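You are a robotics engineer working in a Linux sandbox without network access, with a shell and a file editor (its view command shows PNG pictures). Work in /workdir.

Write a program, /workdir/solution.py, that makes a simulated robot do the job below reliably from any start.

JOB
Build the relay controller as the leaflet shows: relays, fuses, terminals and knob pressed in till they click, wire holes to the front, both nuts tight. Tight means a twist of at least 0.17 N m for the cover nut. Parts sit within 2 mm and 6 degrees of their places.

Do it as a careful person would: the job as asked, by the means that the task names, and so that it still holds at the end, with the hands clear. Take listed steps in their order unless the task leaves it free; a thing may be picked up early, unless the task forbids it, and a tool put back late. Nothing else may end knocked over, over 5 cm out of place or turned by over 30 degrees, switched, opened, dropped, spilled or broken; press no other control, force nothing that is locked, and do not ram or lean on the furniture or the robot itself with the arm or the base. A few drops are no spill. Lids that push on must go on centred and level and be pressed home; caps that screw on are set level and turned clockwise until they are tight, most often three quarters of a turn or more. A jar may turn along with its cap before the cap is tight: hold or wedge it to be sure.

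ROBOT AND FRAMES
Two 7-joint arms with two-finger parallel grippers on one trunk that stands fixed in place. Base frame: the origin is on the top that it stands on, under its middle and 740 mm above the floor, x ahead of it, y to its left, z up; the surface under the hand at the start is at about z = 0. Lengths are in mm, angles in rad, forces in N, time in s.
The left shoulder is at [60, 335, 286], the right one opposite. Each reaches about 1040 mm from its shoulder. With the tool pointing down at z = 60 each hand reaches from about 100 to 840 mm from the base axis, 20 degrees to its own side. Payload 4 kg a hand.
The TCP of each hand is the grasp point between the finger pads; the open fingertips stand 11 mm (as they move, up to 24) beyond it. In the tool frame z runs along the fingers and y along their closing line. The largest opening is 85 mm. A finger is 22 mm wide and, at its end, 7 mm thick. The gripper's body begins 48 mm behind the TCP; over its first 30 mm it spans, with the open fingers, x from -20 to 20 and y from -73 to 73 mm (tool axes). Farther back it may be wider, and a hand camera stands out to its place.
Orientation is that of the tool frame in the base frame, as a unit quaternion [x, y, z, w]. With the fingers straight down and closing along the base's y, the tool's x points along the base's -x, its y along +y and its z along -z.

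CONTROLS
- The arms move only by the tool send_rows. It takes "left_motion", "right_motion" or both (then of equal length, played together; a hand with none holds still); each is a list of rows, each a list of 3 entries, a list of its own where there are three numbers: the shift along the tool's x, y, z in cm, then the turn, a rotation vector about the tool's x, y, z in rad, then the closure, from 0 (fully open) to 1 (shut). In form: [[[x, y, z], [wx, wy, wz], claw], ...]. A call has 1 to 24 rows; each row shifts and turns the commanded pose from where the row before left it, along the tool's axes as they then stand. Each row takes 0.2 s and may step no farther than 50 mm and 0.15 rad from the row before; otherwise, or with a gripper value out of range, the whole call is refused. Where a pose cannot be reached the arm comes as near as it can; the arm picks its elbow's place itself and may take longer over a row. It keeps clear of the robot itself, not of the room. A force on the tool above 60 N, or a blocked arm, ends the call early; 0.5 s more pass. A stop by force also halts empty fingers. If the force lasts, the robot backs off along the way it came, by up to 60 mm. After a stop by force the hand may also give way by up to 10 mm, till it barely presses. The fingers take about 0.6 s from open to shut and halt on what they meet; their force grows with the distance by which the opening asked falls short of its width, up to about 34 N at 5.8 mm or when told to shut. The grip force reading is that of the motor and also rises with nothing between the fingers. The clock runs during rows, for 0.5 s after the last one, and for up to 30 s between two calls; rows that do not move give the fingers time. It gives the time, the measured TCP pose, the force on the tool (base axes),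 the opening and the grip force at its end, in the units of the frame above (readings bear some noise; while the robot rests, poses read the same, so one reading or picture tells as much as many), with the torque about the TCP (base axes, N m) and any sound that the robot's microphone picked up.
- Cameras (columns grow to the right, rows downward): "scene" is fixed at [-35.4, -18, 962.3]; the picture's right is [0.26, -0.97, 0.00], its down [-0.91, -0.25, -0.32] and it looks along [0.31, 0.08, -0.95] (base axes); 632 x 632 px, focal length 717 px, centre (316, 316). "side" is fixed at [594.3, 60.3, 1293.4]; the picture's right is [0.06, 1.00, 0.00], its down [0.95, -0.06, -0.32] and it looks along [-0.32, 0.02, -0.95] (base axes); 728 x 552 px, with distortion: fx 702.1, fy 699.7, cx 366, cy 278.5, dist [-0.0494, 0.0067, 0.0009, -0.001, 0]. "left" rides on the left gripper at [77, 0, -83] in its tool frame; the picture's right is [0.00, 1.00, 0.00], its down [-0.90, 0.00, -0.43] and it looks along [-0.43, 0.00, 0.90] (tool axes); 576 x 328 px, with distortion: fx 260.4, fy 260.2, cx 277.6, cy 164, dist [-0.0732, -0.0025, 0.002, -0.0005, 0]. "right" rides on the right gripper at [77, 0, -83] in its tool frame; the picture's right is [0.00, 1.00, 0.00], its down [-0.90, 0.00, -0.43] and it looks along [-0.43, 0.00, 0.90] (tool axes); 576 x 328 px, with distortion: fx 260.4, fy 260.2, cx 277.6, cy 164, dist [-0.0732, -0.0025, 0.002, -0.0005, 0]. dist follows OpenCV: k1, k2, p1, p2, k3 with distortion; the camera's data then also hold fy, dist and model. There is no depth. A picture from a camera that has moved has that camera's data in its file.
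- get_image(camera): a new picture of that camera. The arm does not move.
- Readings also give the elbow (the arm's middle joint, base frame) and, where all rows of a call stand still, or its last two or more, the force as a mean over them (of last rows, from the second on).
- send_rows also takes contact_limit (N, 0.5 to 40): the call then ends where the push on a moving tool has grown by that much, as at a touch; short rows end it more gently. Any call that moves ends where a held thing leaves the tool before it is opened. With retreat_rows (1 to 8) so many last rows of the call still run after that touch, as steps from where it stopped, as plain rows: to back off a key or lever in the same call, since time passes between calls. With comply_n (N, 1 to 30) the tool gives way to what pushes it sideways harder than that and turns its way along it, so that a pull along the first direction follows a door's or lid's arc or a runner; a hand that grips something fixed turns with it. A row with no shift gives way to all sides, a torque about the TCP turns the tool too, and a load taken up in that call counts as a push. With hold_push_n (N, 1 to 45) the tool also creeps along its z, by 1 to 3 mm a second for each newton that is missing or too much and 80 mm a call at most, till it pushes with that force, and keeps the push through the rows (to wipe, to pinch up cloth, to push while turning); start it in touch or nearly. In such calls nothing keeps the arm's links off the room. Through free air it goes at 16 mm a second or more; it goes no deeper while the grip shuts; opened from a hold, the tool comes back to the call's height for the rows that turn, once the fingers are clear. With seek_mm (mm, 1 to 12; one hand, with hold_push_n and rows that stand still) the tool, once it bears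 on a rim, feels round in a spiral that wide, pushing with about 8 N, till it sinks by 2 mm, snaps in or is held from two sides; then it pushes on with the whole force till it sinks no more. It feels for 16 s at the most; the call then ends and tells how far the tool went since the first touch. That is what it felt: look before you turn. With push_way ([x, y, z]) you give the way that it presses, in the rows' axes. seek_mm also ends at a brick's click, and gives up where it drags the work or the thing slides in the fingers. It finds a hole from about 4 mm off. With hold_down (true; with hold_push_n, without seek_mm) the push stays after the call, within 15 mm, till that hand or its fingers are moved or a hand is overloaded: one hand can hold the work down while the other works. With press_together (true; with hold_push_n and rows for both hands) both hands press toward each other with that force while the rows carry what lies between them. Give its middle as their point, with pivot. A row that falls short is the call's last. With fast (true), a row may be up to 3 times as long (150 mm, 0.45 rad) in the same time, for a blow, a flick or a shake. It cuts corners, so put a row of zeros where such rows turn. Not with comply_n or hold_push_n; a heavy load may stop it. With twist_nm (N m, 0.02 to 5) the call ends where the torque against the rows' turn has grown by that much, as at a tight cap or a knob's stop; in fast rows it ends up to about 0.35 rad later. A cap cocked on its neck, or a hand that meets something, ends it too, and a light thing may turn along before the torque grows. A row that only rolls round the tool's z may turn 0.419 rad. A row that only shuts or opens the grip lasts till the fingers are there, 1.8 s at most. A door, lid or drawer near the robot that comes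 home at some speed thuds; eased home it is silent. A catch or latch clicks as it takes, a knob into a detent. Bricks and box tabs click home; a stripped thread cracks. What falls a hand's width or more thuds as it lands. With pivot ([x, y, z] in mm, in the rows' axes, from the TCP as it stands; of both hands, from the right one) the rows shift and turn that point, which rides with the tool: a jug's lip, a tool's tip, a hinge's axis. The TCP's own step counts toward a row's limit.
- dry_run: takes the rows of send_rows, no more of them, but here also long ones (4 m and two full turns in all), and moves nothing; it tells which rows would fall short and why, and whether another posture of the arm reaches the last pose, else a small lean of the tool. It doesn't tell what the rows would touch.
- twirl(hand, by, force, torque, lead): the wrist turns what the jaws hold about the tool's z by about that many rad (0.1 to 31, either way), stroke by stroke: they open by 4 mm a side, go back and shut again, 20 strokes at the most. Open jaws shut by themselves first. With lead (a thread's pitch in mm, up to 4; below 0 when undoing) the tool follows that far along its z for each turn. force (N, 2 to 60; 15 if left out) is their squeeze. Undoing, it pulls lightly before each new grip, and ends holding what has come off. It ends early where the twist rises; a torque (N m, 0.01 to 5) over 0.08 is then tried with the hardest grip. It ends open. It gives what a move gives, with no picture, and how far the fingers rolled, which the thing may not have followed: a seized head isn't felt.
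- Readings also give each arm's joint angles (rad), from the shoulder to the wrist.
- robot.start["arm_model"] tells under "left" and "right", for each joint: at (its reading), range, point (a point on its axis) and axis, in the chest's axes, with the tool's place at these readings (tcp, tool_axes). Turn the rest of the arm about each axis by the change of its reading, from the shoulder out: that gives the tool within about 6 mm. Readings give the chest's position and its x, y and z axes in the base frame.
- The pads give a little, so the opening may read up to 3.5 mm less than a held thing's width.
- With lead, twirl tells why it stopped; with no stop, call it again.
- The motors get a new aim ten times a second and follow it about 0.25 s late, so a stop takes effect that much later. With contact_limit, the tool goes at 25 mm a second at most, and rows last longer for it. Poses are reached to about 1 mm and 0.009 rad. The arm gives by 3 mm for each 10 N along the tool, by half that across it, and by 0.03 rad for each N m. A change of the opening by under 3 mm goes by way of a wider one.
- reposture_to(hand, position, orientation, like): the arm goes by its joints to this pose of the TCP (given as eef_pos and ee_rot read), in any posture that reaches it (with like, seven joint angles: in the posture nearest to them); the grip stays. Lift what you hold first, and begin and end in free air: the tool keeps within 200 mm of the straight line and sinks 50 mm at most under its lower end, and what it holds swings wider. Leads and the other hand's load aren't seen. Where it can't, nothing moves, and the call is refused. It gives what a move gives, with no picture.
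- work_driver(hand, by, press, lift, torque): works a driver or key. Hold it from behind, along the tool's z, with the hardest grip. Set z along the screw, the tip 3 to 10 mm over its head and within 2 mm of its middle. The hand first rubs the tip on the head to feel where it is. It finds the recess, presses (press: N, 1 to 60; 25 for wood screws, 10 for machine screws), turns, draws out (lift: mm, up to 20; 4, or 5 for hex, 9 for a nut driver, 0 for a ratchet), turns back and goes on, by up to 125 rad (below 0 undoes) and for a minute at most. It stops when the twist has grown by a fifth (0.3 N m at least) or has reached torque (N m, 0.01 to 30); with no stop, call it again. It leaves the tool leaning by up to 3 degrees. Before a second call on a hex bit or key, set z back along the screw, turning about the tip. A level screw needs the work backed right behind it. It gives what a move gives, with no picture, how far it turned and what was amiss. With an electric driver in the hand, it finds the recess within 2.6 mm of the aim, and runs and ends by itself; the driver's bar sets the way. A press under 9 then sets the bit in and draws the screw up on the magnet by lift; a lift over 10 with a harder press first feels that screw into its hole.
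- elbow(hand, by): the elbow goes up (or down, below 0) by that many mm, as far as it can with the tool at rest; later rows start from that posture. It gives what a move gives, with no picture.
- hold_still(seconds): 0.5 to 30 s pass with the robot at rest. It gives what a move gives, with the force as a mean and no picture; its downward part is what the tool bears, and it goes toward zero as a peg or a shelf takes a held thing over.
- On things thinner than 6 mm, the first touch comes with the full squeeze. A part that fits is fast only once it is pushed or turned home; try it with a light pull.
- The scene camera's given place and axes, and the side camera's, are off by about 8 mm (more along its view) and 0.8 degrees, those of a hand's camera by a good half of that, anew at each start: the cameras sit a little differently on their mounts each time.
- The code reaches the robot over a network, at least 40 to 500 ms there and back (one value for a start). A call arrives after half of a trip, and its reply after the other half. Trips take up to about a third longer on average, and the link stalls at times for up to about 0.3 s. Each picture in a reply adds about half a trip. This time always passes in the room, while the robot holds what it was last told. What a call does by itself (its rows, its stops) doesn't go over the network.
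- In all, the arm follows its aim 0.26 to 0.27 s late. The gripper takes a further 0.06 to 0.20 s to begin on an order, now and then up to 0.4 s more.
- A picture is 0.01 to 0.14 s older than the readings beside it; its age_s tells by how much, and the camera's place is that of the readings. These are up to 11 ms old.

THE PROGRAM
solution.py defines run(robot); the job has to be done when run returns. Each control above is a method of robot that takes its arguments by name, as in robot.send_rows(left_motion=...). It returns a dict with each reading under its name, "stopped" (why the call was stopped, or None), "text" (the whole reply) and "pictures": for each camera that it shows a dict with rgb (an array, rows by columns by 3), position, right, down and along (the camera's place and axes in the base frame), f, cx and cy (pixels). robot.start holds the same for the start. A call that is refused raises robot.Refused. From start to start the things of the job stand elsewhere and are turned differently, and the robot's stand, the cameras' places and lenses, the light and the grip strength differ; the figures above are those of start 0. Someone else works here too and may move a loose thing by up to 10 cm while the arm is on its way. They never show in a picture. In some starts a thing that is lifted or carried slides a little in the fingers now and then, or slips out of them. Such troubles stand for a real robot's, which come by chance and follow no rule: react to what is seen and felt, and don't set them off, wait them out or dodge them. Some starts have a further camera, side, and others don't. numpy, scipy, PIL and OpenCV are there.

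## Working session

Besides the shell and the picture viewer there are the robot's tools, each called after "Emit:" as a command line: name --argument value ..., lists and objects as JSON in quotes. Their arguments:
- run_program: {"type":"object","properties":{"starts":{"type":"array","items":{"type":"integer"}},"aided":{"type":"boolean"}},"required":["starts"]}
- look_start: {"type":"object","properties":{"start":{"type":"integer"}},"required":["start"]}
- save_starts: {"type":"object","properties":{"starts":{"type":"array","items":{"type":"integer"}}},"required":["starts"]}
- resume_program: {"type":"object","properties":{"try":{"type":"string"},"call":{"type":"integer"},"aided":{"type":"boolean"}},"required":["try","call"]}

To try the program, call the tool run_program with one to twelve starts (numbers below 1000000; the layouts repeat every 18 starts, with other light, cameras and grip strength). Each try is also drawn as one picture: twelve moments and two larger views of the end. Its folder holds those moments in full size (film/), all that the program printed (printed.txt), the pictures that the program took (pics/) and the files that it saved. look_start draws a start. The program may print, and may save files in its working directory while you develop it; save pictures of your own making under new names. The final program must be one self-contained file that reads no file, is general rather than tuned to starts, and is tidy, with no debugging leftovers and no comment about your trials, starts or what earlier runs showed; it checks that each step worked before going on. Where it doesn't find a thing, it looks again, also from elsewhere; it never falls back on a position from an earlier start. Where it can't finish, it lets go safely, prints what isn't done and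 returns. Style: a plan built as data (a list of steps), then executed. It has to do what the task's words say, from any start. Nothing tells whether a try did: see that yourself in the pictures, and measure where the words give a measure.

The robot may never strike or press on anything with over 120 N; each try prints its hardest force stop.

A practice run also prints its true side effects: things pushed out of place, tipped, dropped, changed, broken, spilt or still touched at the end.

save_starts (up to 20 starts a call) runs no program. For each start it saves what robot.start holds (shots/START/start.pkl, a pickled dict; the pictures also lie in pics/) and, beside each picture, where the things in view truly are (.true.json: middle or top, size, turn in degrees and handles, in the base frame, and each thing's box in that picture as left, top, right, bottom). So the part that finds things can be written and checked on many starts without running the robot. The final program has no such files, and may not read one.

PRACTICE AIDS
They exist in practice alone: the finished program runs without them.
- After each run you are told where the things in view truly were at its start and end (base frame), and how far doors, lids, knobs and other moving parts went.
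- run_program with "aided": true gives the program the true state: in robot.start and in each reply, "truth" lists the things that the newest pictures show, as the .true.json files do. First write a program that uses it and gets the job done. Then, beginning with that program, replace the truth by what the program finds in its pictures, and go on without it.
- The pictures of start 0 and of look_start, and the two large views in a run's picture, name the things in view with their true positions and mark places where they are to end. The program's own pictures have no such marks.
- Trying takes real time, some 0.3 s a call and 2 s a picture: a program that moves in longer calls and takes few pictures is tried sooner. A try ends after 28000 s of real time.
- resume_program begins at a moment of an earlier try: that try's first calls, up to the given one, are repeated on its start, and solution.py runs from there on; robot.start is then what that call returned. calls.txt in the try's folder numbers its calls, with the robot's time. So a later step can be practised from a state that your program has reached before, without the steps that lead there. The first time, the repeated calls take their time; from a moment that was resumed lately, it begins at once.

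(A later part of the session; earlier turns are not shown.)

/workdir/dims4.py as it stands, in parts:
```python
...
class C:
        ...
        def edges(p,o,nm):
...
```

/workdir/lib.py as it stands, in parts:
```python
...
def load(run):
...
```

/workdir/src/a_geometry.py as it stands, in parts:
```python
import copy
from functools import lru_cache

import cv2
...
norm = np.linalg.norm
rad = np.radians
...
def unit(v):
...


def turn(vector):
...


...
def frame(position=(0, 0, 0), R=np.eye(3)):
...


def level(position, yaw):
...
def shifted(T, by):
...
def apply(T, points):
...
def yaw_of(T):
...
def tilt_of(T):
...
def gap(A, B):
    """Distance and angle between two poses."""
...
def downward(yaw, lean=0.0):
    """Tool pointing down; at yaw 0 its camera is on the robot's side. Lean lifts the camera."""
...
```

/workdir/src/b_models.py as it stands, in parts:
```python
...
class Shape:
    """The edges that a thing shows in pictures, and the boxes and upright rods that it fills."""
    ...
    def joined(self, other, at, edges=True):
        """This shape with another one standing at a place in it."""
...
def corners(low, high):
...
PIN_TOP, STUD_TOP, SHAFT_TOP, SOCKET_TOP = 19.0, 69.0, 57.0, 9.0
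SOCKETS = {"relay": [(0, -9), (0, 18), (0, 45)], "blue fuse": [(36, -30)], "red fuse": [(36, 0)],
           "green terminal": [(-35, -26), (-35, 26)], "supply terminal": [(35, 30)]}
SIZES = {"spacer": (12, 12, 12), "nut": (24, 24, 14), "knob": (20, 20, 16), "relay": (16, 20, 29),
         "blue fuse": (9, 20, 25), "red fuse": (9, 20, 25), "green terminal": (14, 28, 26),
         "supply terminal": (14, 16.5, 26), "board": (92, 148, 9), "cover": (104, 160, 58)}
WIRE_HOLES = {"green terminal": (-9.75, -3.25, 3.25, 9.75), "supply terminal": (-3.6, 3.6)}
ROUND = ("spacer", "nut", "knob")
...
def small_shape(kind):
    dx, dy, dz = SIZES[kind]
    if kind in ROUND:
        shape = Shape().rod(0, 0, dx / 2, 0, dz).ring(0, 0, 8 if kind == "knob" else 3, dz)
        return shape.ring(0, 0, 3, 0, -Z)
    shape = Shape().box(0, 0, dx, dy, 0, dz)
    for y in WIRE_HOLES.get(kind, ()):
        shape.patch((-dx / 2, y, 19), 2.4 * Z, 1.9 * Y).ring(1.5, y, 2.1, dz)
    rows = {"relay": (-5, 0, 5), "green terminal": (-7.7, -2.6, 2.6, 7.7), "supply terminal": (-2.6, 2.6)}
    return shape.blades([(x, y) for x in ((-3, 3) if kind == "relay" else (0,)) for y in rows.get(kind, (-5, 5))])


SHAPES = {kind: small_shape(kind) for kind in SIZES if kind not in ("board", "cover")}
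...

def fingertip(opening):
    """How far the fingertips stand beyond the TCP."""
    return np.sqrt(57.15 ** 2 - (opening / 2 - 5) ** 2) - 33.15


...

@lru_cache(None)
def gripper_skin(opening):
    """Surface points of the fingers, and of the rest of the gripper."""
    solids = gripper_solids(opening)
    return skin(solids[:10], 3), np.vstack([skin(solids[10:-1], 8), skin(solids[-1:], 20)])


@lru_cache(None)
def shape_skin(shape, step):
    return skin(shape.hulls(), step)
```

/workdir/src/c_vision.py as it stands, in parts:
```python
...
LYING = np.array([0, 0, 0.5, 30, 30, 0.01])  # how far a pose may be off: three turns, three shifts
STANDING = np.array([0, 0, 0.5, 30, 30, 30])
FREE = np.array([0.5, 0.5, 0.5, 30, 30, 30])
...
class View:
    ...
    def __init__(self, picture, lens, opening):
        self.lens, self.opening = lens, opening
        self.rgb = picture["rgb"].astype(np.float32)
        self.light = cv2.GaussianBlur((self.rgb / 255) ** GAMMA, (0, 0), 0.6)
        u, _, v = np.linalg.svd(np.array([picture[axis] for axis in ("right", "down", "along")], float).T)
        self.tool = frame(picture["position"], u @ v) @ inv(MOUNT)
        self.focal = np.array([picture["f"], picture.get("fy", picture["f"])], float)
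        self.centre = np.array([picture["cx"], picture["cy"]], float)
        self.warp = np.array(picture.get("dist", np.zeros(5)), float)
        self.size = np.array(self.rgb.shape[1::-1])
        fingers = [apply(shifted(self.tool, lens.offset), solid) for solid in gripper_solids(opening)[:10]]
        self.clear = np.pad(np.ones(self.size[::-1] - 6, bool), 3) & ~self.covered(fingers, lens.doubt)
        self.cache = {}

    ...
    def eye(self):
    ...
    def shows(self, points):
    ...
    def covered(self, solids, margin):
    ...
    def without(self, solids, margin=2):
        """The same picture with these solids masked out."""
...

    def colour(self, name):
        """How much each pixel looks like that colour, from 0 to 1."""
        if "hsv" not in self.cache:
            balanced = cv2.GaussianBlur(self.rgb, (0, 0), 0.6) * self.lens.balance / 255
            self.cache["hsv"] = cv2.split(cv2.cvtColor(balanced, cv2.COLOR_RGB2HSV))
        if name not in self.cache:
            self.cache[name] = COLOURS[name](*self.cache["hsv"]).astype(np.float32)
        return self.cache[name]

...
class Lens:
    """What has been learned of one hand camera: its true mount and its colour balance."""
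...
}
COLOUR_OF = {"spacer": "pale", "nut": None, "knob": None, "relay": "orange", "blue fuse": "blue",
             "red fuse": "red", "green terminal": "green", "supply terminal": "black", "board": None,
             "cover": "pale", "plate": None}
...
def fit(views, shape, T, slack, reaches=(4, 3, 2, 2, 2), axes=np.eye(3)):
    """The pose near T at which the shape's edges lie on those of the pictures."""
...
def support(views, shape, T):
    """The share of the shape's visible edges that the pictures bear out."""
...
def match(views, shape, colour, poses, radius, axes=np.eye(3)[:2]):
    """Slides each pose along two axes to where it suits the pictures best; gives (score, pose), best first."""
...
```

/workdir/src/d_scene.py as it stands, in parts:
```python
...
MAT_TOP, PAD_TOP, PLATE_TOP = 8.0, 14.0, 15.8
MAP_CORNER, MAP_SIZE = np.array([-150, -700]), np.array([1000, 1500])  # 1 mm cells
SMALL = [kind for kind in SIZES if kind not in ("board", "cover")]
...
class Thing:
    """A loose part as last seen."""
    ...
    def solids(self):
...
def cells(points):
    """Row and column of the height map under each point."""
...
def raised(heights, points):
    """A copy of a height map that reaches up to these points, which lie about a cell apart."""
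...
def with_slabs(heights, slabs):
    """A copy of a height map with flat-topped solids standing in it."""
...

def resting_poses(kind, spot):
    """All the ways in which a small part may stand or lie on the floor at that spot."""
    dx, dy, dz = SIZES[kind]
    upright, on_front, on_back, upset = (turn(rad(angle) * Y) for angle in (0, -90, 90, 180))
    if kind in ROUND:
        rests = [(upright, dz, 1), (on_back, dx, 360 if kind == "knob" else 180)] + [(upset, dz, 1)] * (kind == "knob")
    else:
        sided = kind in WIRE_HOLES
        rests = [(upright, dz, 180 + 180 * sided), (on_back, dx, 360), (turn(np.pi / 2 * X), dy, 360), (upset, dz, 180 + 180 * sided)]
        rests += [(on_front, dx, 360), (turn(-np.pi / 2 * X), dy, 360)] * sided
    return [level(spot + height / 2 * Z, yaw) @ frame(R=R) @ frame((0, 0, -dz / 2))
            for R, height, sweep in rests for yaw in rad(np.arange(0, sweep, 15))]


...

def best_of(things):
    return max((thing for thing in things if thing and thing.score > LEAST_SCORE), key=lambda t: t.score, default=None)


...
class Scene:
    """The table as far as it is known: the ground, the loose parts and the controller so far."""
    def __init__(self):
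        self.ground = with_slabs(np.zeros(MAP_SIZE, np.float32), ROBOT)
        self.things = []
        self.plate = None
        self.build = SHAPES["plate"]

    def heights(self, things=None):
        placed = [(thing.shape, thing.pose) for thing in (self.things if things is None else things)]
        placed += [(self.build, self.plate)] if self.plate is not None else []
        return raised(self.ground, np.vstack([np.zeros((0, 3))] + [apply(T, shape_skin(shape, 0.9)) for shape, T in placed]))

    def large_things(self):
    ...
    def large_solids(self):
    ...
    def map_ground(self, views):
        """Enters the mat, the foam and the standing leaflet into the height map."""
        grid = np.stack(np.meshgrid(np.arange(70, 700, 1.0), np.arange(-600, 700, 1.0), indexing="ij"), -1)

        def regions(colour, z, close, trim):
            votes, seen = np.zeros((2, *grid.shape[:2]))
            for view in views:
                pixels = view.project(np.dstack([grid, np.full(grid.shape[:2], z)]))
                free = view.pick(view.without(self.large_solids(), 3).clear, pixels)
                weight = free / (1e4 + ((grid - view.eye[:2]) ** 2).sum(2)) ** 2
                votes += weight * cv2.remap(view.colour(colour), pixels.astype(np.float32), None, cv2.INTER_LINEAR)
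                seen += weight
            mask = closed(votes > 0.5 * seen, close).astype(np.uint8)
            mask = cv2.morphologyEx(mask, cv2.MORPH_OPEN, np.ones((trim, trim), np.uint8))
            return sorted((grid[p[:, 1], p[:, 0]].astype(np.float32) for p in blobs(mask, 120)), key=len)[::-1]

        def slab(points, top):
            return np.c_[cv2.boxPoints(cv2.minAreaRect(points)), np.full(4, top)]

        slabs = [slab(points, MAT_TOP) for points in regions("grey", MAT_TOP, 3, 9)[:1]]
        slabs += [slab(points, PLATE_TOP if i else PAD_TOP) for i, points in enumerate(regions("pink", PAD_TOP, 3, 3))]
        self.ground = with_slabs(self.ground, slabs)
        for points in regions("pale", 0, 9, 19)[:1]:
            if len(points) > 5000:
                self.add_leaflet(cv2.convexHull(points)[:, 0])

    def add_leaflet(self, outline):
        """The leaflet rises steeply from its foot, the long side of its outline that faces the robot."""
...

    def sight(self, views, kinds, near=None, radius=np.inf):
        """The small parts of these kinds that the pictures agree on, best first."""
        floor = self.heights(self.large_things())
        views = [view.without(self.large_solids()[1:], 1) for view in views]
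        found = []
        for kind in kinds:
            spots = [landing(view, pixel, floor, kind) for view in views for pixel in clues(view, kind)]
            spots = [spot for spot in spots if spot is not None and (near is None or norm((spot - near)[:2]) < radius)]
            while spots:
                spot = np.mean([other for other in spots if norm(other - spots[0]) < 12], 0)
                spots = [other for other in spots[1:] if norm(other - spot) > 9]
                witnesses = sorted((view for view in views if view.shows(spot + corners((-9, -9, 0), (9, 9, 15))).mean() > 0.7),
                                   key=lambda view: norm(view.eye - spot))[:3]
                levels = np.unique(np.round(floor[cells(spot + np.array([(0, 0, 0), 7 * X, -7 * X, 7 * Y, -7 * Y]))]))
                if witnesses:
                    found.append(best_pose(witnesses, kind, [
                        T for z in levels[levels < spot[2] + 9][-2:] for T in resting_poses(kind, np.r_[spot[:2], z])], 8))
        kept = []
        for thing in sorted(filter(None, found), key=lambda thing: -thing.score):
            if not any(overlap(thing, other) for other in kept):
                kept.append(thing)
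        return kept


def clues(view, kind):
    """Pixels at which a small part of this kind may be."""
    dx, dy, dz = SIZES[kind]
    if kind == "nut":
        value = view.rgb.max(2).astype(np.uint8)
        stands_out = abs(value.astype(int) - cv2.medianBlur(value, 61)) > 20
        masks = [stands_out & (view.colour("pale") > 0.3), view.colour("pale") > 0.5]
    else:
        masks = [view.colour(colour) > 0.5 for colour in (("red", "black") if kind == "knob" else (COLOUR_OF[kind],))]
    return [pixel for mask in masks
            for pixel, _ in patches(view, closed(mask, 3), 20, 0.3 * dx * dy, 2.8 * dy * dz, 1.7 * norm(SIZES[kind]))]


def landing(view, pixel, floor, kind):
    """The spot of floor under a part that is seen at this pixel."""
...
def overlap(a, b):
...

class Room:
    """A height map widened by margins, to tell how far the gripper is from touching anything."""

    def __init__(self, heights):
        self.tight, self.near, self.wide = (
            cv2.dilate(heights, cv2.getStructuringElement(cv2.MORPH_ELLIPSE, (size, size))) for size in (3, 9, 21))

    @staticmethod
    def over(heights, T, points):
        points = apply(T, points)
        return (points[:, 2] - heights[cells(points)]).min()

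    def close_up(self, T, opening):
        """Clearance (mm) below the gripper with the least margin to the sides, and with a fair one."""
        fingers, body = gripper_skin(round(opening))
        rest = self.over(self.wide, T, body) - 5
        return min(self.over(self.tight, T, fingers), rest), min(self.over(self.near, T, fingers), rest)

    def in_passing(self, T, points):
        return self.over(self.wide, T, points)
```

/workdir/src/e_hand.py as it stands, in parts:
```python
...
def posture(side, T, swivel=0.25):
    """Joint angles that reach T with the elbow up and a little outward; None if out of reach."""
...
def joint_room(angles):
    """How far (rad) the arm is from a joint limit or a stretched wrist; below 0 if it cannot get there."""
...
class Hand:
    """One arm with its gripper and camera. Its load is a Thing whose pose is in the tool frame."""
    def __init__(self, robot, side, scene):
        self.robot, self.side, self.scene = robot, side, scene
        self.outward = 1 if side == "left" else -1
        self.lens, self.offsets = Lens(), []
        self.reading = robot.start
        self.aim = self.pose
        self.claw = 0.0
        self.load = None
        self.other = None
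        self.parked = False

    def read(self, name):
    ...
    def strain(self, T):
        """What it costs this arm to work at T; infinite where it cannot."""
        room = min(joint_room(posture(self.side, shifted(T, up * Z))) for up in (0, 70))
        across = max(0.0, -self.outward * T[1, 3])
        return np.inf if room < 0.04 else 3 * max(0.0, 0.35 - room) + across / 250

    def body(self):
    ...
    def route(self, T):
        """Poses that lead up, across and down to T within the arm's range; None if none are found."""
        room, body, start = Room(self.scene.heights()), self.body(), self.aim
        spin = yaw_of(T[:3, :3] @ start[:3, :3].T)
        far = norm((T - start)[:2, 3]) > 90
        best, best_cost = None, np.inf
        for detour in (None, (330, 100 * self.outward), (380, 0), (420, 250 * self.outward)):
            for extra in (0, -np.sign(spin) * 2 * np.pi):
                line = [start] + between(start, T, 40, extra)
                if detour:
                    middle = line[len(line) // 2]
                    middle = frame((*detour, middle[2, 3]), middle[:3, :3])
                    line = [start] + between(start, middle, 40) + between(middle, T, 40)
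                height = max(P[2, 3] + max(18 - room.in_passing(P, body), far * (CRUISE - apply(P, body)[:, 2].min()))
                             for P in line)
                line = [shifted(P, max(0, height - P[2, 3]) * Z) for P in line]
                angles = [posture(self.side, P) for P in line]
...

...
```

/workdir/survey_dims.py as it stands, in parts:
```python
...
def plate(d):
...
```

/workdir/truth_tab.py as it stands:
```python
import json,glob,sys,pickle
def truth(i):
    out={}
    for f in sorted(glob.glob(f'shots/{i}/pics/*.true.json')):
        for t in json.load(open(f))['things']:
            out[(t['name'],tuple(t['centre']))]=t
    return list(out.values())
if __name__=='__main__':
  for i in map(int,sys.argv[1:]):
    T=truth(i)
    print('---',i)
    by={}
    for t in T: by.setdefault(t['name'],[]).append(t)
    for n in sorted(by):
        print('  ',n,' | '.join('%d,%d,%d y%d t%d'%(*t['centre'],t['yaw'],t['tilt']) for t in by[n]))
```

View /workdir/tmp/m.png

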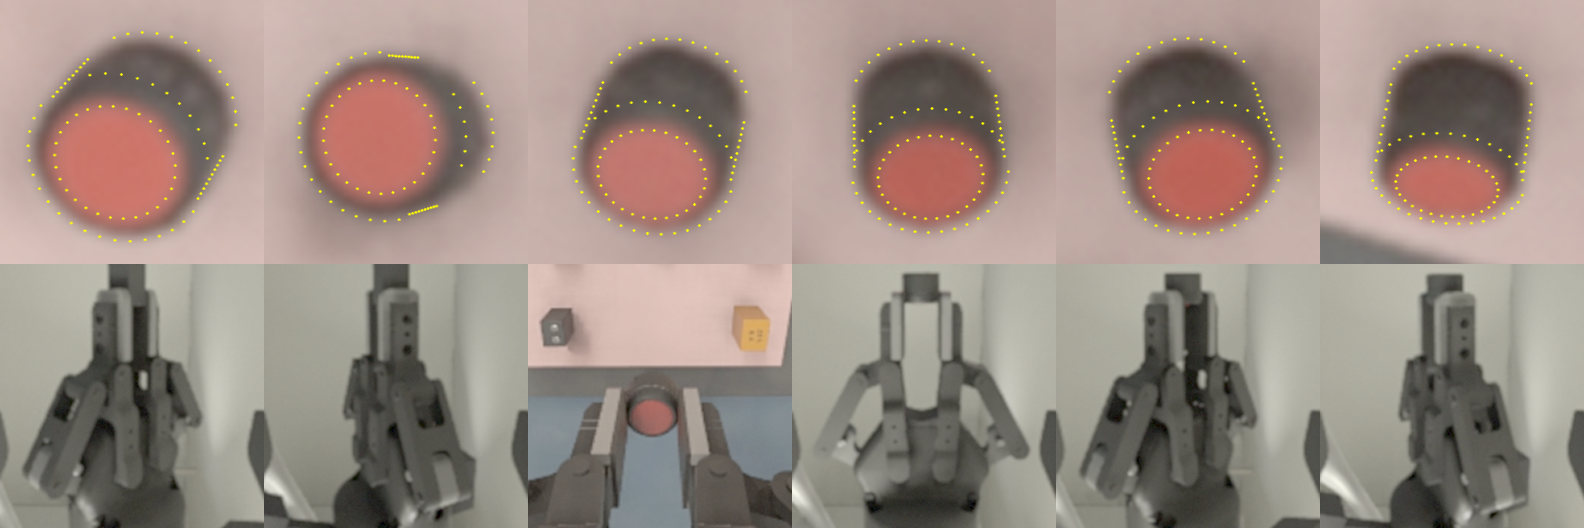

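```bash
cd /workdir && python3 - <<'EOF'
p='src/a_geometry.py';s=open(p).read()
s=s.replace("from functools import lru_cache\n","from collections import namedtuple\nfrom functools import cached_property, lru_cache\n")
open(p,'w').write(s)
p='src/b_models.py';s=open(p).read()
s=s.replace('"knob": (20, 20, 16)','"knob": (20.8, 20.8, 16.3)').replace('8 if kind == "knob" else 3','7.2 if kind == "knob" else 3')
s=s.replace('''def fingertip(opening):''','''@lru_cache(None)
def assembly(fitted, shown=None):
    """The plate with the fitted parts, given as (kind, place); only the shown kinds keep their edges."""
    shape = Shape()
    for kind, place in (("plate", (0, 0, 0)),) + fitted:
        shape = shape.joined(SHAPES[kind], place, shown is None or kind in shown)
    return shape


def fingertip(opening):''')
open(p,'w').write(s)
p='src/c_vision.py';s=open(p).read()
s=s.replace('"knob": None','"knob": "black"')
s=s.replace('''        self.clear = np.pad(np.ones(self.size[::-1] - 6, bool), 3) & ~self.covered(fingers, lens.doubt)
''','''        self.inside = np.pad(np.ones(self.size[::-1] - 6, bool), 3)
        self.clear = self.inside & ~self.covered(fingers, lens.doubt)
''')
s=s.replace('''    def colour(self, name):''','''    def with_fingers(self):
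        """The same picture with nothing masked out, to see what lies between the fingers."""
        view = copy.copy(self)
        view.clear = self.inside
        return view

    def colour(self, name):''')
open(p,'w').write(s)

p='src/d_scene.py';s=open(p).read()
s=s.replace("np.array([-150, -700]), np.array([1000, 1500])","np.array([-100, -620]), np.array([850, 1280])")
s=s.replace("np.arange(-600, 700, 1.0)","np.arange(-560, 620, 1.0)")
s=s.replace('''        self.build = SHAPES["plate"]

''','''        self.fitted = ()

    @property
    def build(self):
        return assembly(self.fitted)

''')
s=s.replace('''        placed = [(thing.shape, thing.pose) for thing in (self.things if things is None else things)]
        placed += [(self.build, self.plate)] if self.plate is not None else []
''','''        placed = [(thing.shape, thing.pose) for thing in (self.things if things is None else things)]
        if self.plate is not None:
            placed += [(SHAPES[kind], self.plate @ frame(place)) for kind, place in (("plate", (0, 0, 0)),) + self.fitted]
''')
a=s.index('def resting_poses');b=s.index('def best_of')
s=s[:a]+'''def resting_poses(kind, spot, toppled):
    """The ways in which a small part may stand on the floor at that spot, or else lie there."""
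    dx, dy, dz = SIZES[kind]
    on_front, on_back, upset, on_left, on_right = (turn(rad(v)) for v in (-90 * Y, 90 * Y, 180 * Y, -90 * X, 90 * X))
    sweep = 1 if kind in ROUND else 360 if kind in WIRE_HOLES else 180
    if not toppled:
        rests = [(np.eye(3), dz, sweep)]
    elif kind in ("spacer", "nut"):
        rests = [(on_back, dx, 180)]
    else:
        rests = [(upset, dz, sweep), (on_back, dx, 360)] + [(on_left, dy, 360)] * (kind != "knob")
        rests += [(on_front, dx, 360), (on_right, dy, 360)] * (kind in WIRE_HOLES)
    return [level(spot + height / 2 * Z, yaw) @ frame(R=R) @ frame((0, 0, -dz / 2))
            for R, height, sweep in rests for yaw in rad(np.arange(0, sweep, 15))]


def score_of(views, shape, colour, T):
    return 0.6 * match(views, shape, colour, [T], 0.1)[0][0] + 0.4 * support(views, shape, T)


def best_pose(views, kind, poses, radius, slack=LYING, keep=4):
    """The best of some guesses once slid and fitted to the pictures, as a Thing; None if none is good."""
    shape, colour, things = SHAPES[kind], COLOUR_OF[kind], []
    for _, T in match(views, shape, colour, poses, radius)[:keep] if poses else ():
        T = match(views, shape, colour, [T], 4)[0][1]
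        T = fit(views, shape, T, slack, (3, 2, 2) if kind in SMALL else (5, 4, 3, 3, 2, 2))
        things.append(Thing(kind, T, score_of(views, shape, colour, T) - 0.08 * (T[2, 2] < -0.5)))
    return best_of(things)


'''+s[b:]
a=s.index('    def sight(self');b=s.index('def clues(')
s=s[:a]+'''    def sight(self, views, kinds, near=None, radius=np.inf, sure=0.62):
        """The small parts of these kinds that the pictures agree on, best first.
        Where a standing part scores as sure, no lying one is tried."""
        floor = self.heights(self.large_things())
        views = [view.without(self.large_solids()[1:], 1) for view in views]
        suspects, found = [], []
        for kind in kinds:
            spots = [landing(view, pixel, floor, kind) for view in views for pixel in clues(view, kind)]
            spots = [spot for spot in spots if spot is not None and (near is None or norm((spot - near)[:2]) < radius)]
            while spots:
                spot = np.mean([other for other in spots if norm(other - spots[0]) < 12], 0)
                spots = [other for other in spots[1:] if norm(other - spot) > 9]
                witnesses = [view for view in views if view.shows(spot + corners((-9, -9, 0), (9, 9, 15))).mean() > 0.7]
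                if witnesses:
                    suspects.append((kind, spot, sorted(witnesses, key=lambda view: norm(view.eye - spot))[:3]))
        for toppled in (False, True):
            for kind, spot, witnesses in suspects:
                if not any(thing.score > sure and norm((thing.middle - spot)[:2]) < 12 for thing in found):
                    levels = np.unique(np.round(floor[cells(spot + 7 * np.array([0 * X, X, -X, Y, -Y]))]))
                    poses = [T for z in levels[levels < spot[2] + 9][-2:] for T in resting_poses(kind, np.r_[spot[:2], z], toppled)]
                    found += filter(None, [best_pose(witnesses, kind, poses, 8, keep=4 if toppled else 3)])
        kept = []
        for thing in sorted(found, key=lambda thing: -thing.score):
            if not any(overlap(thing, other) for other in kept):
                kept.append(thing)
        return kept

    def sight_large(self, views, kind, guesses=()):
        """The board or the cover as these pictures show it; None if they do not."""
        slack = FREE if kind == "board" else STANDING
        thing = best_pose(views, kind, list(guesses), 12, slack, 1)
        if not thing or thing.score < 0.55:
            first = best_of(map(see_board if kind == "board" else see_cover, views))
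            seeing = first and [view for view in views if view.shows(first.solids()[0]).mean() > 0.4]
            thing = best_of([thing, best_pose(seeing, kind, [first.pose], 4, slack) or first if seeing else first])
        return thing


'''+s[b:]
a=s.index('class Room:')
s=s[:a]+'''class Room:
    """A height map widened by margins, to tell how far the gripper is from touching anything."""

    def __init__(self, heights):
        self.heights = heights
        self.wide = cv2.dilate(heights, np.ones((17, 17)))

    @cached_property
    def narrow(self):
        return [cv2.dilate(self.heights, cv2.getStructuringElement(cv2.MORPH_ELLIPSE, (size, size))) for size in (3, 7)]

    def in_passing(self, T, points):
        points = apply(T, points)
        return (points[:, 2] - self.wide[cells(points)]).min()

    def close_up(self, T, opening):
        """Clearance (mm) below the gripper, with the least margin to the sides and with a fair one."""
        fingers, body = gripper_skin(round(opening))
        fingers = apply(T, fingers)
        under, rest = cells(fingers), self.in_passing(T, body) - 5
        return [min((fingers[:, 2] - heights[under]).min(), rest) for heights in self.narrow]
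'''
open(p,'w').write(s)
EOF
cat > src/f_grips.py <<'EOF'


# ---------------------------------------------------------------- how to hold a part

Grip = namedtuple("Grip", "pose width cost")  # pose: of the tool, in the part's frame
Stance = namedtuple("Stance", "cost pose opening lift")  # pose: of the part; lift: how far above it the hand must stop

# The blocks by which a part may be held: middle, size and the closing directions (degrees).
HOLDS = {kind: [((0, 0, size[2] / 2), size, range(0, 360, 15 if kind in ROUND else 90))] for kind, size in SIZES.items()}
HOLDS["cover"] = [((0, 0, 43), (45, 60, 30), (90, 270))]
HOLDS["board"] = [((x, y, SOCKET_TOP / 2), (SIZES[kind][0] + 4.7, SIZES[kind][1] + 4.7, SOCKET_TOP), range(0, 360, 90))
                  for kind, places in SOCKETS.items() for x, y in places]


@lru_cache(None)
def grips_of(kind):
    """All the grips on a part, the surest first."""
    leans = (0, 10, 20, 32, 45, 58) + (75, 90, 110, 135, 180) * (kind in SMALL and kind not in ROUND)
    grips = []
    for middle, (dx, dy, dz), yaws in HOLDS[kind]:
        for along_y in (True, False):
            width, breadth = (dy, dx) if along_y else (dx, dy)
            face = np.array([(x, 0, z) for x in ([0] if kind in ROUND else np.arange(0.5 - breadth / 2, breadth / 2))
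                             for z in np.arange(0.25 - dz / 2, dz / 2, 0.5)])
            for lean in rad(np.unique(leans + tuple(-lean for lean in leans))):
                R = downward(0, lean)
                x, _, z = (face @ R).T
                for aside in (0, -4, 4, -7, 7, -10, 10, -13, 13, -16, 16) if abs(lean) > 0.5 else (0,):
                    for depth in np.arange(-8, max(z) + 1, 1.0 if dz < 20 else 2.0):
                        touch = ((abs(x - aside) <= 11) & (z <= depth)).sum() / 2
                        touch = touch if kind in ROUND else np.sqrt(touch)
                        cost = 0.25 * max(0, (20 if kind == "cover" else 13) - touch) + 0.02 * (abs(aside) + max(depth, 0))
                        cost += 1.5 * min(abs(lean), 1) + 0.025 * norm(middle[:2])
                        tool = frame(R=R) @ frame((aside, 0, depth - fingertip(width)))
                        grips += [Grip(level(middle, rad(yaw)) @ tool, width, cost) for yaw in yaws
                                  if touch >= 6 and (yaw % 180 == 0) == along_y]
    return sorted(grips, key=lambda grip: grip.cost)


def likenesses(kind, T):
    """The poses that look the same as T."""
    spins = np.arange(0, 360, 15 if kind in ROUND else 360 if kind in (*WIRE_HOLES, "board", "cover") else 180)
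    poses = [T @ level((0, 0, 0), spin) for spin in rad(spins)]
    flip = frame((0, 0, SIZES[kind][2]), turn(np.pi * X))
    return poses + [pose @ flip for pose in poses if kind in ("spacer", "nut")]


class Site:
    """A place where a part is taken or left, in any of some poses. Gaps are those between pad and part,
    the better first. With leeway the part may be let go that far above its place."""

    def __init__(self, scene, kind, poses, gaps, without=None, leeway=0.0):
        self.poses, self.gaps, self.leeway = np.array(poses), gaps, leeway
        self.heights = scene.heights([thing for thing in scene.things if thing is not without] + [Thing(kind, poses[0])])
        self.room = Room(self.heights)

    def stance(self, hand, grip, like=None):
        """The best way for this hand to be here with this grip; None if there is none."""
        tools = self.poses @ grip.pose
        tips = np.array([(x, y * (grip.width / 2 + 8), fingertip(grip.width), 1) for x in (-11, 11) for y in (-1, 1)])
        tips = (tools @ tips.T).transpose(0, 2, 1)
        free = (tips[..., 2] + self.leeway > self.heights[cells(tips)]).all(1) & (tools[:, 2, 2] < -0.45)
        options = [(hand.strain(T) + 0.6 * (np.pi - tilt_of(T)) + (0 if like is None else 0.15 * gap(pose, like)[1]), i)
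                   for i, (pose, T) in enumerate(zip(self.poses, tools)) if free[i]]
        best = Stance(np.inf, None, 0, 0)
        for cost, i in sorted(options):
            for k, side in enumerate(self.gaps):
                if cost + 0.3 * k < best.cost:
                    least, fair = self.room.close_up(tools[i], grip.width + 2 * side)
                    lift = max(0.0, 1.5 - least) if self.leeway else 0.0
                    total = cost + 0.3 * k + 0.3 * np.clip(3.5 - fair - lift, 0, 4) + 0.2 * lift
                    if least + self.leeway > 0.8 and total < best.cost:
                        best = Stance(total, self.poses[i], grip.width + 2 * side, lift)
        return best if best.cost < np.inf else None


def choose_grip(hands, thing, source, target):
    """The hand and grip that best carry a part from source to target, and the stance at the source."""
    best, best_cost = None, np.inf
    for grip in grips_of(thing.kind):
        if grip.cost > best_cost:
            break
        for hand in hands:
            taking = source.stance(hand, grip)
            if taking and grip.cost + taking.cost < best_cost:
                leaving = target.stance(hand, grip, thing.pose)
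                if leaving and grip.cost + taking.cost + leaving.cost < best_cost:
                    best, best_cost = (hand, grip, taking), grip.cost + taking.cost + leaving.cost
    return best
EOF
cat > t2.py <<'EOF'
from lib import *
import time
class R: start=pickle.load(open('shots/0/start.pkl','rb'))
V=load('012_start36')
S=Scene();S.ground=with_slabs(S.ground,[corners((220,-265,0),(460,400,8)),corners((260,-240,0),(440,-50,14))]);S.add_leaflet(np.array([[497,-150],[497,240],[700,240],[700,-150]],np.float32)[::-1])
S.plate=level((330,70,15.8),0)
H=[Hand(R,s,S) for s in('left','right')]
def pt(T): return '(%.1f %.1f %.1f | yaw %.1f tilt %.1f)' % (*T[:3, 3], np.degrees(yaw_of(T[:3, :3] @ downward(0).T)), 180 - np.degrees(tilt_of(T)))
def test(kind,pose,place,leeway=0):
    t=time.time();th=Thing(kind,pose);n=len(grips_of(kind));t1=time.time()
    src=Site(S,kind,[pose],(5,3));tg=Site(S,kind,likenesses(kind,S.plate@frame(place)),(3,2),leeway=leeway);t2=time.time()
    b=choose_grip(H,th,src,tg)
    print(kind,n,'%.1f %.1f %.1f'%(t1-t,t2-t1,time.time()-t2),end=' ')
    if b:
        l=tg.stance(b[0],b[1],pose);print(b[0].side,'grip',pt(b[1].pose),'w%.0f c%.2f'%b[1][1:],'pick',pt(pose@b[1].pose),'%.2f'%b[2].cost,b[2].opening,'put',pt(l.pose@b[1].pose),'%.2f'%l.cost,l.opening,round(l.lift,1))
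    else: print(None)
    S.fitted+=((kind,place),)
test('spacer',level((228,-83,8),0),(36,52,0),9)
test('spacer',level((473,72,6),1.57)@frame(R=turn(np.pi/2*Y))@frame((0,0,-6)),(36,-52,0),9)
test('spacer',level((98,-58,0),0),(-36,62,0),9)
test('spacer',level((601,-182,0),0),(-36,-62,0),9)
test('board',frame((222,265,14),turn(.17*unit(X+Y)))@level((0,0,0),2.6),(0,0,13.6))
for (x,y),Y0 in zip(SOCKETS['relay'],(-85,-145,-205)): test('relay',level((410,Y0,14),0),(x,y,16))
test('blue fuse',level((350,-145,14),0),(36,-30,16));test('red fuse',level((350,-85,14),0),(36,0,16))
test('green terminal',level((290,-85,14),0),(-35,-26,16))
test('green terminal',level((235,-141,15),0)@frame(R=turn(np.pi/2*Y))@frame((0,0,-13)),(-35,26,16))
test('supply terminal',level((290,-205,14),0),(35,30,16))
test('cover',level((396,285,8),2),(0,0,0));test('nut',level((222,128,8),0),(0,68,58));test('knob',level((350,-205,14),0),(0,-38,60))
EOF
python3 t2.py
```

```text
spacer 5928 0.3 0.5 39.5 left grip (0.0 -0.0 27.0 | yaw 135.0 tilt 0.0) w12 c1.06 pick (228.0 -83.0 35.0 | yaw 135.0 tilt 0.0) 0.44 22 put (366.0 122.0 42.8 | yaw 135.0 tilt 0.0) 1.62 18 0.0
spacer 5928 0.0 0.1 1.1 None
spacer 5928 0.0 0.0 29.2 left grip (4.0 -0.0 28.6 | yaw 180.0 tilt 10.0) w12 c1.78 pick (102.0 -58.0 28.6 | yaw 180.0 tilt 10.0) 0.81 22 put (298.0 132.0 44.4 | yaw 180.0 tilt 10.0) 1.67 18 0.5
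spacer 5928 0.0 0.0 10.6 right grip (-0.0 -5.7 28.4 | yaw 90.0 tilt 32.0) w12 c2.14 pick (601.0 -187.7 28.4 | yaw 90.0 tilt 32.0) 0.65 22 put (288.5 9.5 44.2 | yaw -15.0 tilt 32.0) 1.85 18 0.0
board 27912 2.9 0.5 12.3 left grip (-35.0 -26.0 27.4 | yaw 0.0 tilt 0.0) w33 c2.03 pick (268.4 266.2 36.3 | yaw 149.0 tilt 9.7) 1.08 42.7 put (295.0 44.0 56.8 | yaw 0.0 tilt 0.0) 0.69 38.7 0.0
relay 7956 0.8 0.1 6.1 right grip (0.0 0.0 44.4 | yaw -90.0 tilt 0.0) w16 c0.00 pick (410.0 -85.0 58.4 | yaw -90.0 tilt 0.0) 0.00 26 put (330.0 61.0 76.2 | yaw -90.0 tilt 0.0) 1.44 22 0.0
relay 7956 0.0 0.1 7.8 right grip (0.0 0.0 44.4 | yaw -90.0 tilt 0.0) w16 c0.00 pick (410.0 -145.0 58.4 | yaw -90.0 tilt 0.0) 0.15 26 put (330.0 88.0 76.2 | yaw -90.0 tilt 0.0) 1.55 22 0.0
relay 7956 0.0 0.1 8.7 right grip (0.0 0.0 44.4 | yaw -90.0 tilt 0.0) w16 c0.00 pick (410.0 -205.0 58.4 | yaw -90.0 tilt 0.0) 0.28 26 put (330.0 115.0 76.2 | yaw -90.0 tilt 0.0) 1.66 22 0.0
blue fuse 6350 0.6 0.1 1.1 left grip (-0.0 -0.0 40.5 | yaw 90.0 tilt 0.0) w9 c0.00 pick (350.0 -145.0 54.5 | yaw 90.0 tilt 0.0) 0.58 19 put (366.0 40.0 72.3 | yaw 90.0 tilt 0.0) 0.00 15 0.0
red fuse 6350 0.7 0.1 0.3 left grip (-0.0 -0.0 40.5 | yaw 90.0 tilt 0.0) w9 c0.00 pick (350.0 -85.0 54.5 | yaw 90.0 tilt 0.0) 0.34 19 put (366.0 70.0 72.3 | yaw 90.0 tilt 0.0) 0.01 15 0.0
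green terminal 7920 0.8 0.1 6.6 left grip (-0.0 -0.0 41.0 | yaw 90.0 tilt 0.0) w14 c0.00 pick (290.0 -85.0 55.0 | yaw 90.0 tilt 0.0) 0.34 24 put (295.0 44.0 72.8 | yaw 90.0 tilt 0.0) 1.37 20 0.0
green terminal 7920 0.0 0.1 5.4 right grip (-17.2 0.0 27.3 | yaw 0.0 tilt 32.0) w28 c1.36 pick (249.3 -141.0 32.2 | yaw 0.0 tilt 58.0) 1.43 38 put (277.8 96.0 59.1 | yaw 0.0 tilt 32.0) 2.15 34 0.0
supply terminal 6658 0.7 0.2 7.2 left grip (-0.0 -0.0 39.0 | yaw 90.0 tilt 0.0) w14 c0.00 pick (290.0 -205.0 53.0 | yaw 90.0 tilt 0.0) 0.82 24 put (365.0 100.0 70.8 | yaw 90.0 tilt 0.0) 1.32 20 0.0
cover 2828 0.6 0.8 2.3 left grip (-0.0 -0.0 66.3 | yaw 90.0 tilt 0.0) w45 c0.77 pick (396.0 285.0 74.3 | yaw -155.4 tilt 0.0) 0.30 55 put (330.0 70.0 82.1 | yaw 90.0 tilt 0.0) 0.36 51 0.0
nut 6792 0.4 0.2 73.1 right grip (-0.0 0.0 25.6 | yaw 0.0 tilt 0.0) w24 c0.35 pick (222.0 128.0 33.6 | yaw 0.0 tilt 0.0) 0.71 34 put (330.0 138.0 99.4 | yaw 0.0 tilt 0.0) 1.75 30 0.0
knob 9192 0.6 0.2 5.7 left grip (-0.0 -0.0 26.9 | yaw 90.0 tilt 0.0) w21 c0.10 pick (350.0 -205.0 40.9 | yaw 90.0 tilt 0.0) 0.82 30.8 put (330.0 32.0 102.7 | yaw 90.0 tilt 0.0) 0.00 26.8 0.0
```

```bash
cd /workdir && python3 - <<'EOF'
p='src/d_scene.py';s=open(p).read()
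a=s.index('class Room:')
s=s[:a].rstrip()+'\n'
s=s.replace('''def resting_poses(''','''def widened(heights, margin):
    return cv2.dilate(heights, cv2.getStructuringElement(cv2.MORPH_ELLIPSE if margin < 5 else cv2.MORPH_RECT, (2 * margin + 1,) * 2))


def clearance(heights, T, points):
    """How high the lowest of the points of a thing at T is above a height map."""
    points = apply(T, points)
    return (points[:, 2] - heights[cells(points)]).min()


def resting_poses(''',1)
open(p,'w').write(s)

p='src/e_hand.py';s=open(p).read()
s=s.replace("room, body, start = Room(self.scene.heights()), self.body(), self.aim","heights, body, start = widened(self.scene.heights(), 8), self.body(), self.aim")
s=s.replace("room.in_passing(P, body)","clearance(heights, P, body)")
s=s.replace('''        room = min(joint_room(posture(self.side, shifted(T, up * Z))) for up in (0, 70))
        across = max(0.0, -self.outward * T[1, 3])
        return np.inf if room < 0.04 else 3 * max(0.0, 0.35 - room) + across / 250
''','''        key = np.round(T * (20, 20, 20, 0.1)).astype(int).tobytes()
        if key not in self.strains:
            room = min(joint_room(posture(self.side, shifted(T, up * Z))) for up in (0, 70))
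            across = max(0.0, -self.outward * T[1, 3])
            self.strains[key] = np.inf if room < 0.04 else 3 * max(0.0, 0.35 - room) + across / 250
        return self.strains[key]
''')
s=s.replace("self.lens, self.offsets = Lens(), []","self.lens, self.offsets, self.strains = Lens(), [], {}")
open(p,'w').write(s)

p='src/f_grips.py';s=open(p).read()
a=s.index('        self.heights = scene.heights([thing')
s=s[:a]+'''        around = scene.heights([thing for thing in scene.things if thing is not without])
        with_part = raised(around, apply(poses[0], shape_skin(SHAPES[kind], 0.9)))
        self.tight, self.fair, self.wide = widened(with_part, 1), widened(around, 3), widened(with_part, 7)
        self.known = {}

    def room(self, T, opening):
        """Clearance below the gripper, with the least margin to the sides and with a fair one."""
        key = np.round(T * (50, 50, 50, 4)).astype(int).tobytes(), opening
        if key not in self.known:
            fingers, body = gripper_skin(round(opening))
            rest = clearance(self.wide, T, body) - 5
            self.known[key] = [min(clearance(heights, T, fingers), rest) for heights in (self.tight, self.fair)]
        return self.known[key]

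    def stance(self, hand, grip, like, limit=np.inf):
        """The best way for this hand to be here with this grip, if any costs less than the limit."""
        tools = self.poses @ grip.pose
        tips = np.array([(x, y * (grip.width / 2 + 8), fingertip(grip.width), 1) for x in (-11, 11) for y in (-1, 1)])
        tips = (tools @ tips.T).transpose(0, 2, 1)
        free = (tips[..., 2] + self.leeway > self.tight[cells(tips)]).all(1) & (tools[:, 2, 2] < -0.45)
        turned = np.arccos(np.clip(((self.poses[:, :3, :3] * like[:3, :3]).sum((1, 2)) - 1) / 2, -1, 1))
        costs = 0.6 * np.arccos(np.clip(-tools[:, 2, 2], -1, 1)) + 0.15 * turned
        best = None
        for cost, i in sorted((costs[i] + hand.strain(tools[i]), i) for i in np.flatnonzero(free & (costs < limit))):
            for k, side in enumerate(self.gaps):
                if cost + 0.3 * k < limit:
                    least, fair = self.room(tools[i], grip.width + 2 * side)
                    lift = max(0.0, 1.5 - least) if self.leeway else 0.0
                    total = cost + 0.3 * k + 0.3 * np.clip(3.5 - fair - lift, 0, 4) + 0.2 * lift
                    if least + self.leeway > 0.8 and total < limit:
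                        best, limit = Stance(total, self.poses[i], grip.width + 2 * side, lift), total
        return best


def choose_grip(hands, thing, source, target):
    """The hand and grip that best carry a part from source to target, and the stance at the source."""
    best, limit = None, np.inf
    for grip in grips_of(thing.kind):
        if best and grip.cost > min(limit, best[1].cost + 0.8):
            break
        for hand in hands:
            taking = source.stance(hand, grip, thing.pose, limit - grip.cost)
            leaving = taking and target.stance(hand, grip, thing.pose, limit - grip.cost - taking.cost)
            if leaving:
                best, limit = (hand, grip, taking), grip.cost + taking.cost + leaving.cost - 0.02
    return best
'''
open(p,'w').write(s)
s=open('t2.py').read()
s=s.replace("test('spacer',level((98","S.fitted=S.fitted[:1]\nfor yw in (0,.8,1.57,2.4): test('spacer',level((180,-100,6),yw)@frame(R=turn(np.pi/2*Y))@frame((0,0,-6)),(36,-52,0),9);S.fitted=S.fitted[:1]\ntest('spacer',level((98")
open('t2.py','w').write(s)
EOF
python3 t2.py
```

```text
spacer 5928 0.4 0.6 2.3 left grip (-0.0 0.0 27.0 | yaw 0.0 tilt 0.0) w12 c1.06 pick (228.0 -83.0 35.0 | yaw 0.0 tilt 0.0) 0.46 22 put (366.0 122.0 42.8 | yaw 0.0 tilt 0.0) 0.54 18 0.0
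spacer 5928 0.0 0.1 2.0 None
spacer 5928 0.0 0.1 3.9 left grip (-20.5 0.0 16.6 | yaw 0.0 tilt 45.0) w12 c2.48 pick (190.6 -100.0 26.5 | yaw 0.0 tilt 45.0) 1.33 22 put (376.2 35.8 32.4 | yaw -120.0 tilt 45.0) 3.34 18 9.5
spacer 5928 0.0 0.1 3.2 right grip (-20.8 0.0 14.3 | yaw 180.0 tilt 58.0) w12 c2.37 pick (185.8 -94.1 26.8 | yaw -134.2 tilt 32.0) 1.13 22 put (376.4 0.0 30.1 | yaw -60.0 tilt 58.0) 3.75 18 9.2
spacer 5928 0.0 0.1 2.9 right grip (-20.5 0.0 16.6 | yaw 180.0 tilt 45.0) w12 c2.48 pick (180.0 -89.4 26.5 | yaw -90.0 tilt 45.0) 0.93 22 put (376.2 0.2 32.4 | yaw -60.0 tilt 45.0) 3.23 18 9.5
spacer 5928 0.0 0.1 2.3 None
spacer 5928 0.0 0.1 6.1 left grip (4.0 -0.0 28.6 | yaw 180.0 tilt 10.0) w12 c1.78 pick (102.0 -58.0 28.6 | yaw 180.0 tilt 10.0) 0.84 22 put (292.0 128.5 44.4 | yaw 60.0 tilt 10.0) 0.74 18 0.0
spacer 5928 0.0 0.1 6.5 right grip (-0.0 -6.2 29.2 | yaw 90.0 tilt 32.0) w12 c2.50 pick (601.0 -188.2 29.2 | yaw 90.0 tilt 32.0) 0.40 22 put (288.0 9.6 45.0 | yaw -15.0 tilt 32.0) 0.76 18 0.0
board 27912 2.0 0.3 0.9 right grip (-0.0 -9.0 27.2 | yaw 90.0 tilt 0.0) w21 c0.74 pick (229.9 269.4 41.2 | yaw -121.0 tilt 9.7) 1.18 30.7 put (330.0 61.0 56.6 | yaw 90.0 tilt 0.0) 1.56 26.7 0.0
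relay 7956 1.0 0.2 0.4 right grip (0.0 0.0 44.4 | yaw -90.0 tilt 0.0) w16 c0.00 pick (410.0 -85.0 58.4 | yaw -90.0 tilt 0.0) 0.00 26 put (330.0 61.0 76.2 | yaw -90.0 tilt 0.0) 0.24 22 0.0
relay 7956 0.0 0.2 0.2 right grip (0.0 0.0 44.4 | yaw -90.0 tilt 0.0) w16 c0.00 pick (410.0 -145.0 58.4 | yaw -90.0 tilt 0.0) 0.15 26 put (330.0 88.0 76.2 | yaw -90.0 tilt 0.0) 0.35 22 0.0
relay 7956 0.0 0.1 0.3 right grip (0.0 0.0 44.4 | yaw -90.0 tilt 0.0) w16 c0.00 pick (410.0 -205.0 58.4 | yaw -90.0 tilt 0.0) 0.28 26 put (330.0 115.0 76.2 | yaw -90.0 tilt 0.0) 0.46 22 0.0
blue fuse 6350 0.7 0.2 0.2 left grip (-0.0 -0.0 40.5 | yaw 90.0 tilt 0.0) w9 c0.00 pick (350.0 -145.0 54.5 | yaw 90.0 tilt 0.0) 0.58 19 put (366.0 40.0 72.3 | yaw 90.0 tilt 0.0) 0.00 15 0.0
red fuse 6350 0.5 0.3 0.1 left grip (-0.0 -0.0 40.5 | yaw 90.0 tilt 0.0) w9 c0.00 pick (350.0 -85.0 54.5 | yaw 90.0 tilt 0.0) 0.34 19 put (366.0 70.0 72.3 | yaw 90.0 tilt 0.0) 0.01 15 0.0
green terminal 7920 0.9 0.2 0.4 left grip (-0.0 -0.0 41.0 | yaw 90.0 tilt 0.0) w14 c0.00 pick (290.0 -85.0 55.0 | yaw 90.0 tilt 0.0) 0.34 24 put (295.0 44.0 72.8 | yaw 90.0 tilt 0.0) 0.17 20 0.0
green terminal 7920 0.0 0.2 3.6 right grip (-16.8 0.0 32.3 | yaw 0.0 tilt 32.0) w28 c1.48 pick (254.3 -141.0 31.8 | yaw 0.0 tilt 58.0) 1.56 38 put (278.2 96.0 64.1 | yaw 0.0 tilt 32.0) 0.95 34 0.0
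supply terminal 6658 0.7 0.2 0.3 left grip (-0.0 -0.0 39.0 | yaw 90.0 tilt 0.0) w14 c0.00 pick (290.0 -205.0 53.0 | yaw 90.0 tilt 0.0) 0.82 24 put (365.0 100.0 70.8 | yaw 90.0 tilt 0.0) 0.12 20 0.0
cover 2828 0.5 0.8 1.0 left grip (-0.0 -0.0 66.3 | yaw 90.0 tilt 0.0) w45 c0.77 pick (396.0 285.0 74.3 | yaw -155.4 tilt 0.0) 0.36 55 put (330.0 70.0 82.1 | yaw 90.0 tilt 0.0) 0.38 51 0.0
nut 6792 0.5 0.2 1.9 right grip (-0.0 0.0 26.6 | yaw 0.0 tilt 0.0) w24 c0.58 pick (222.0 128.0 34.6 | yaw 0.0 tilt 0.0) 0.51 34 put (330.0 138.0 100.4 | yaw 0.0 tilt 0.0) 0.57 30 0.0
knob 9192 0.6 0.2 0.9 left grip (-0.0 -0.0 26.9 | yaw 45.0 tilt 0.0) w21 c0.10 pick (350.0 -205.0 40.9 | yaw 45.0 tilt 0.0) 0.82 30.8 put (330.0 32.0 102.7 | yaw 45.0 tilt 0.0) 0.00 26.8 0.0
```

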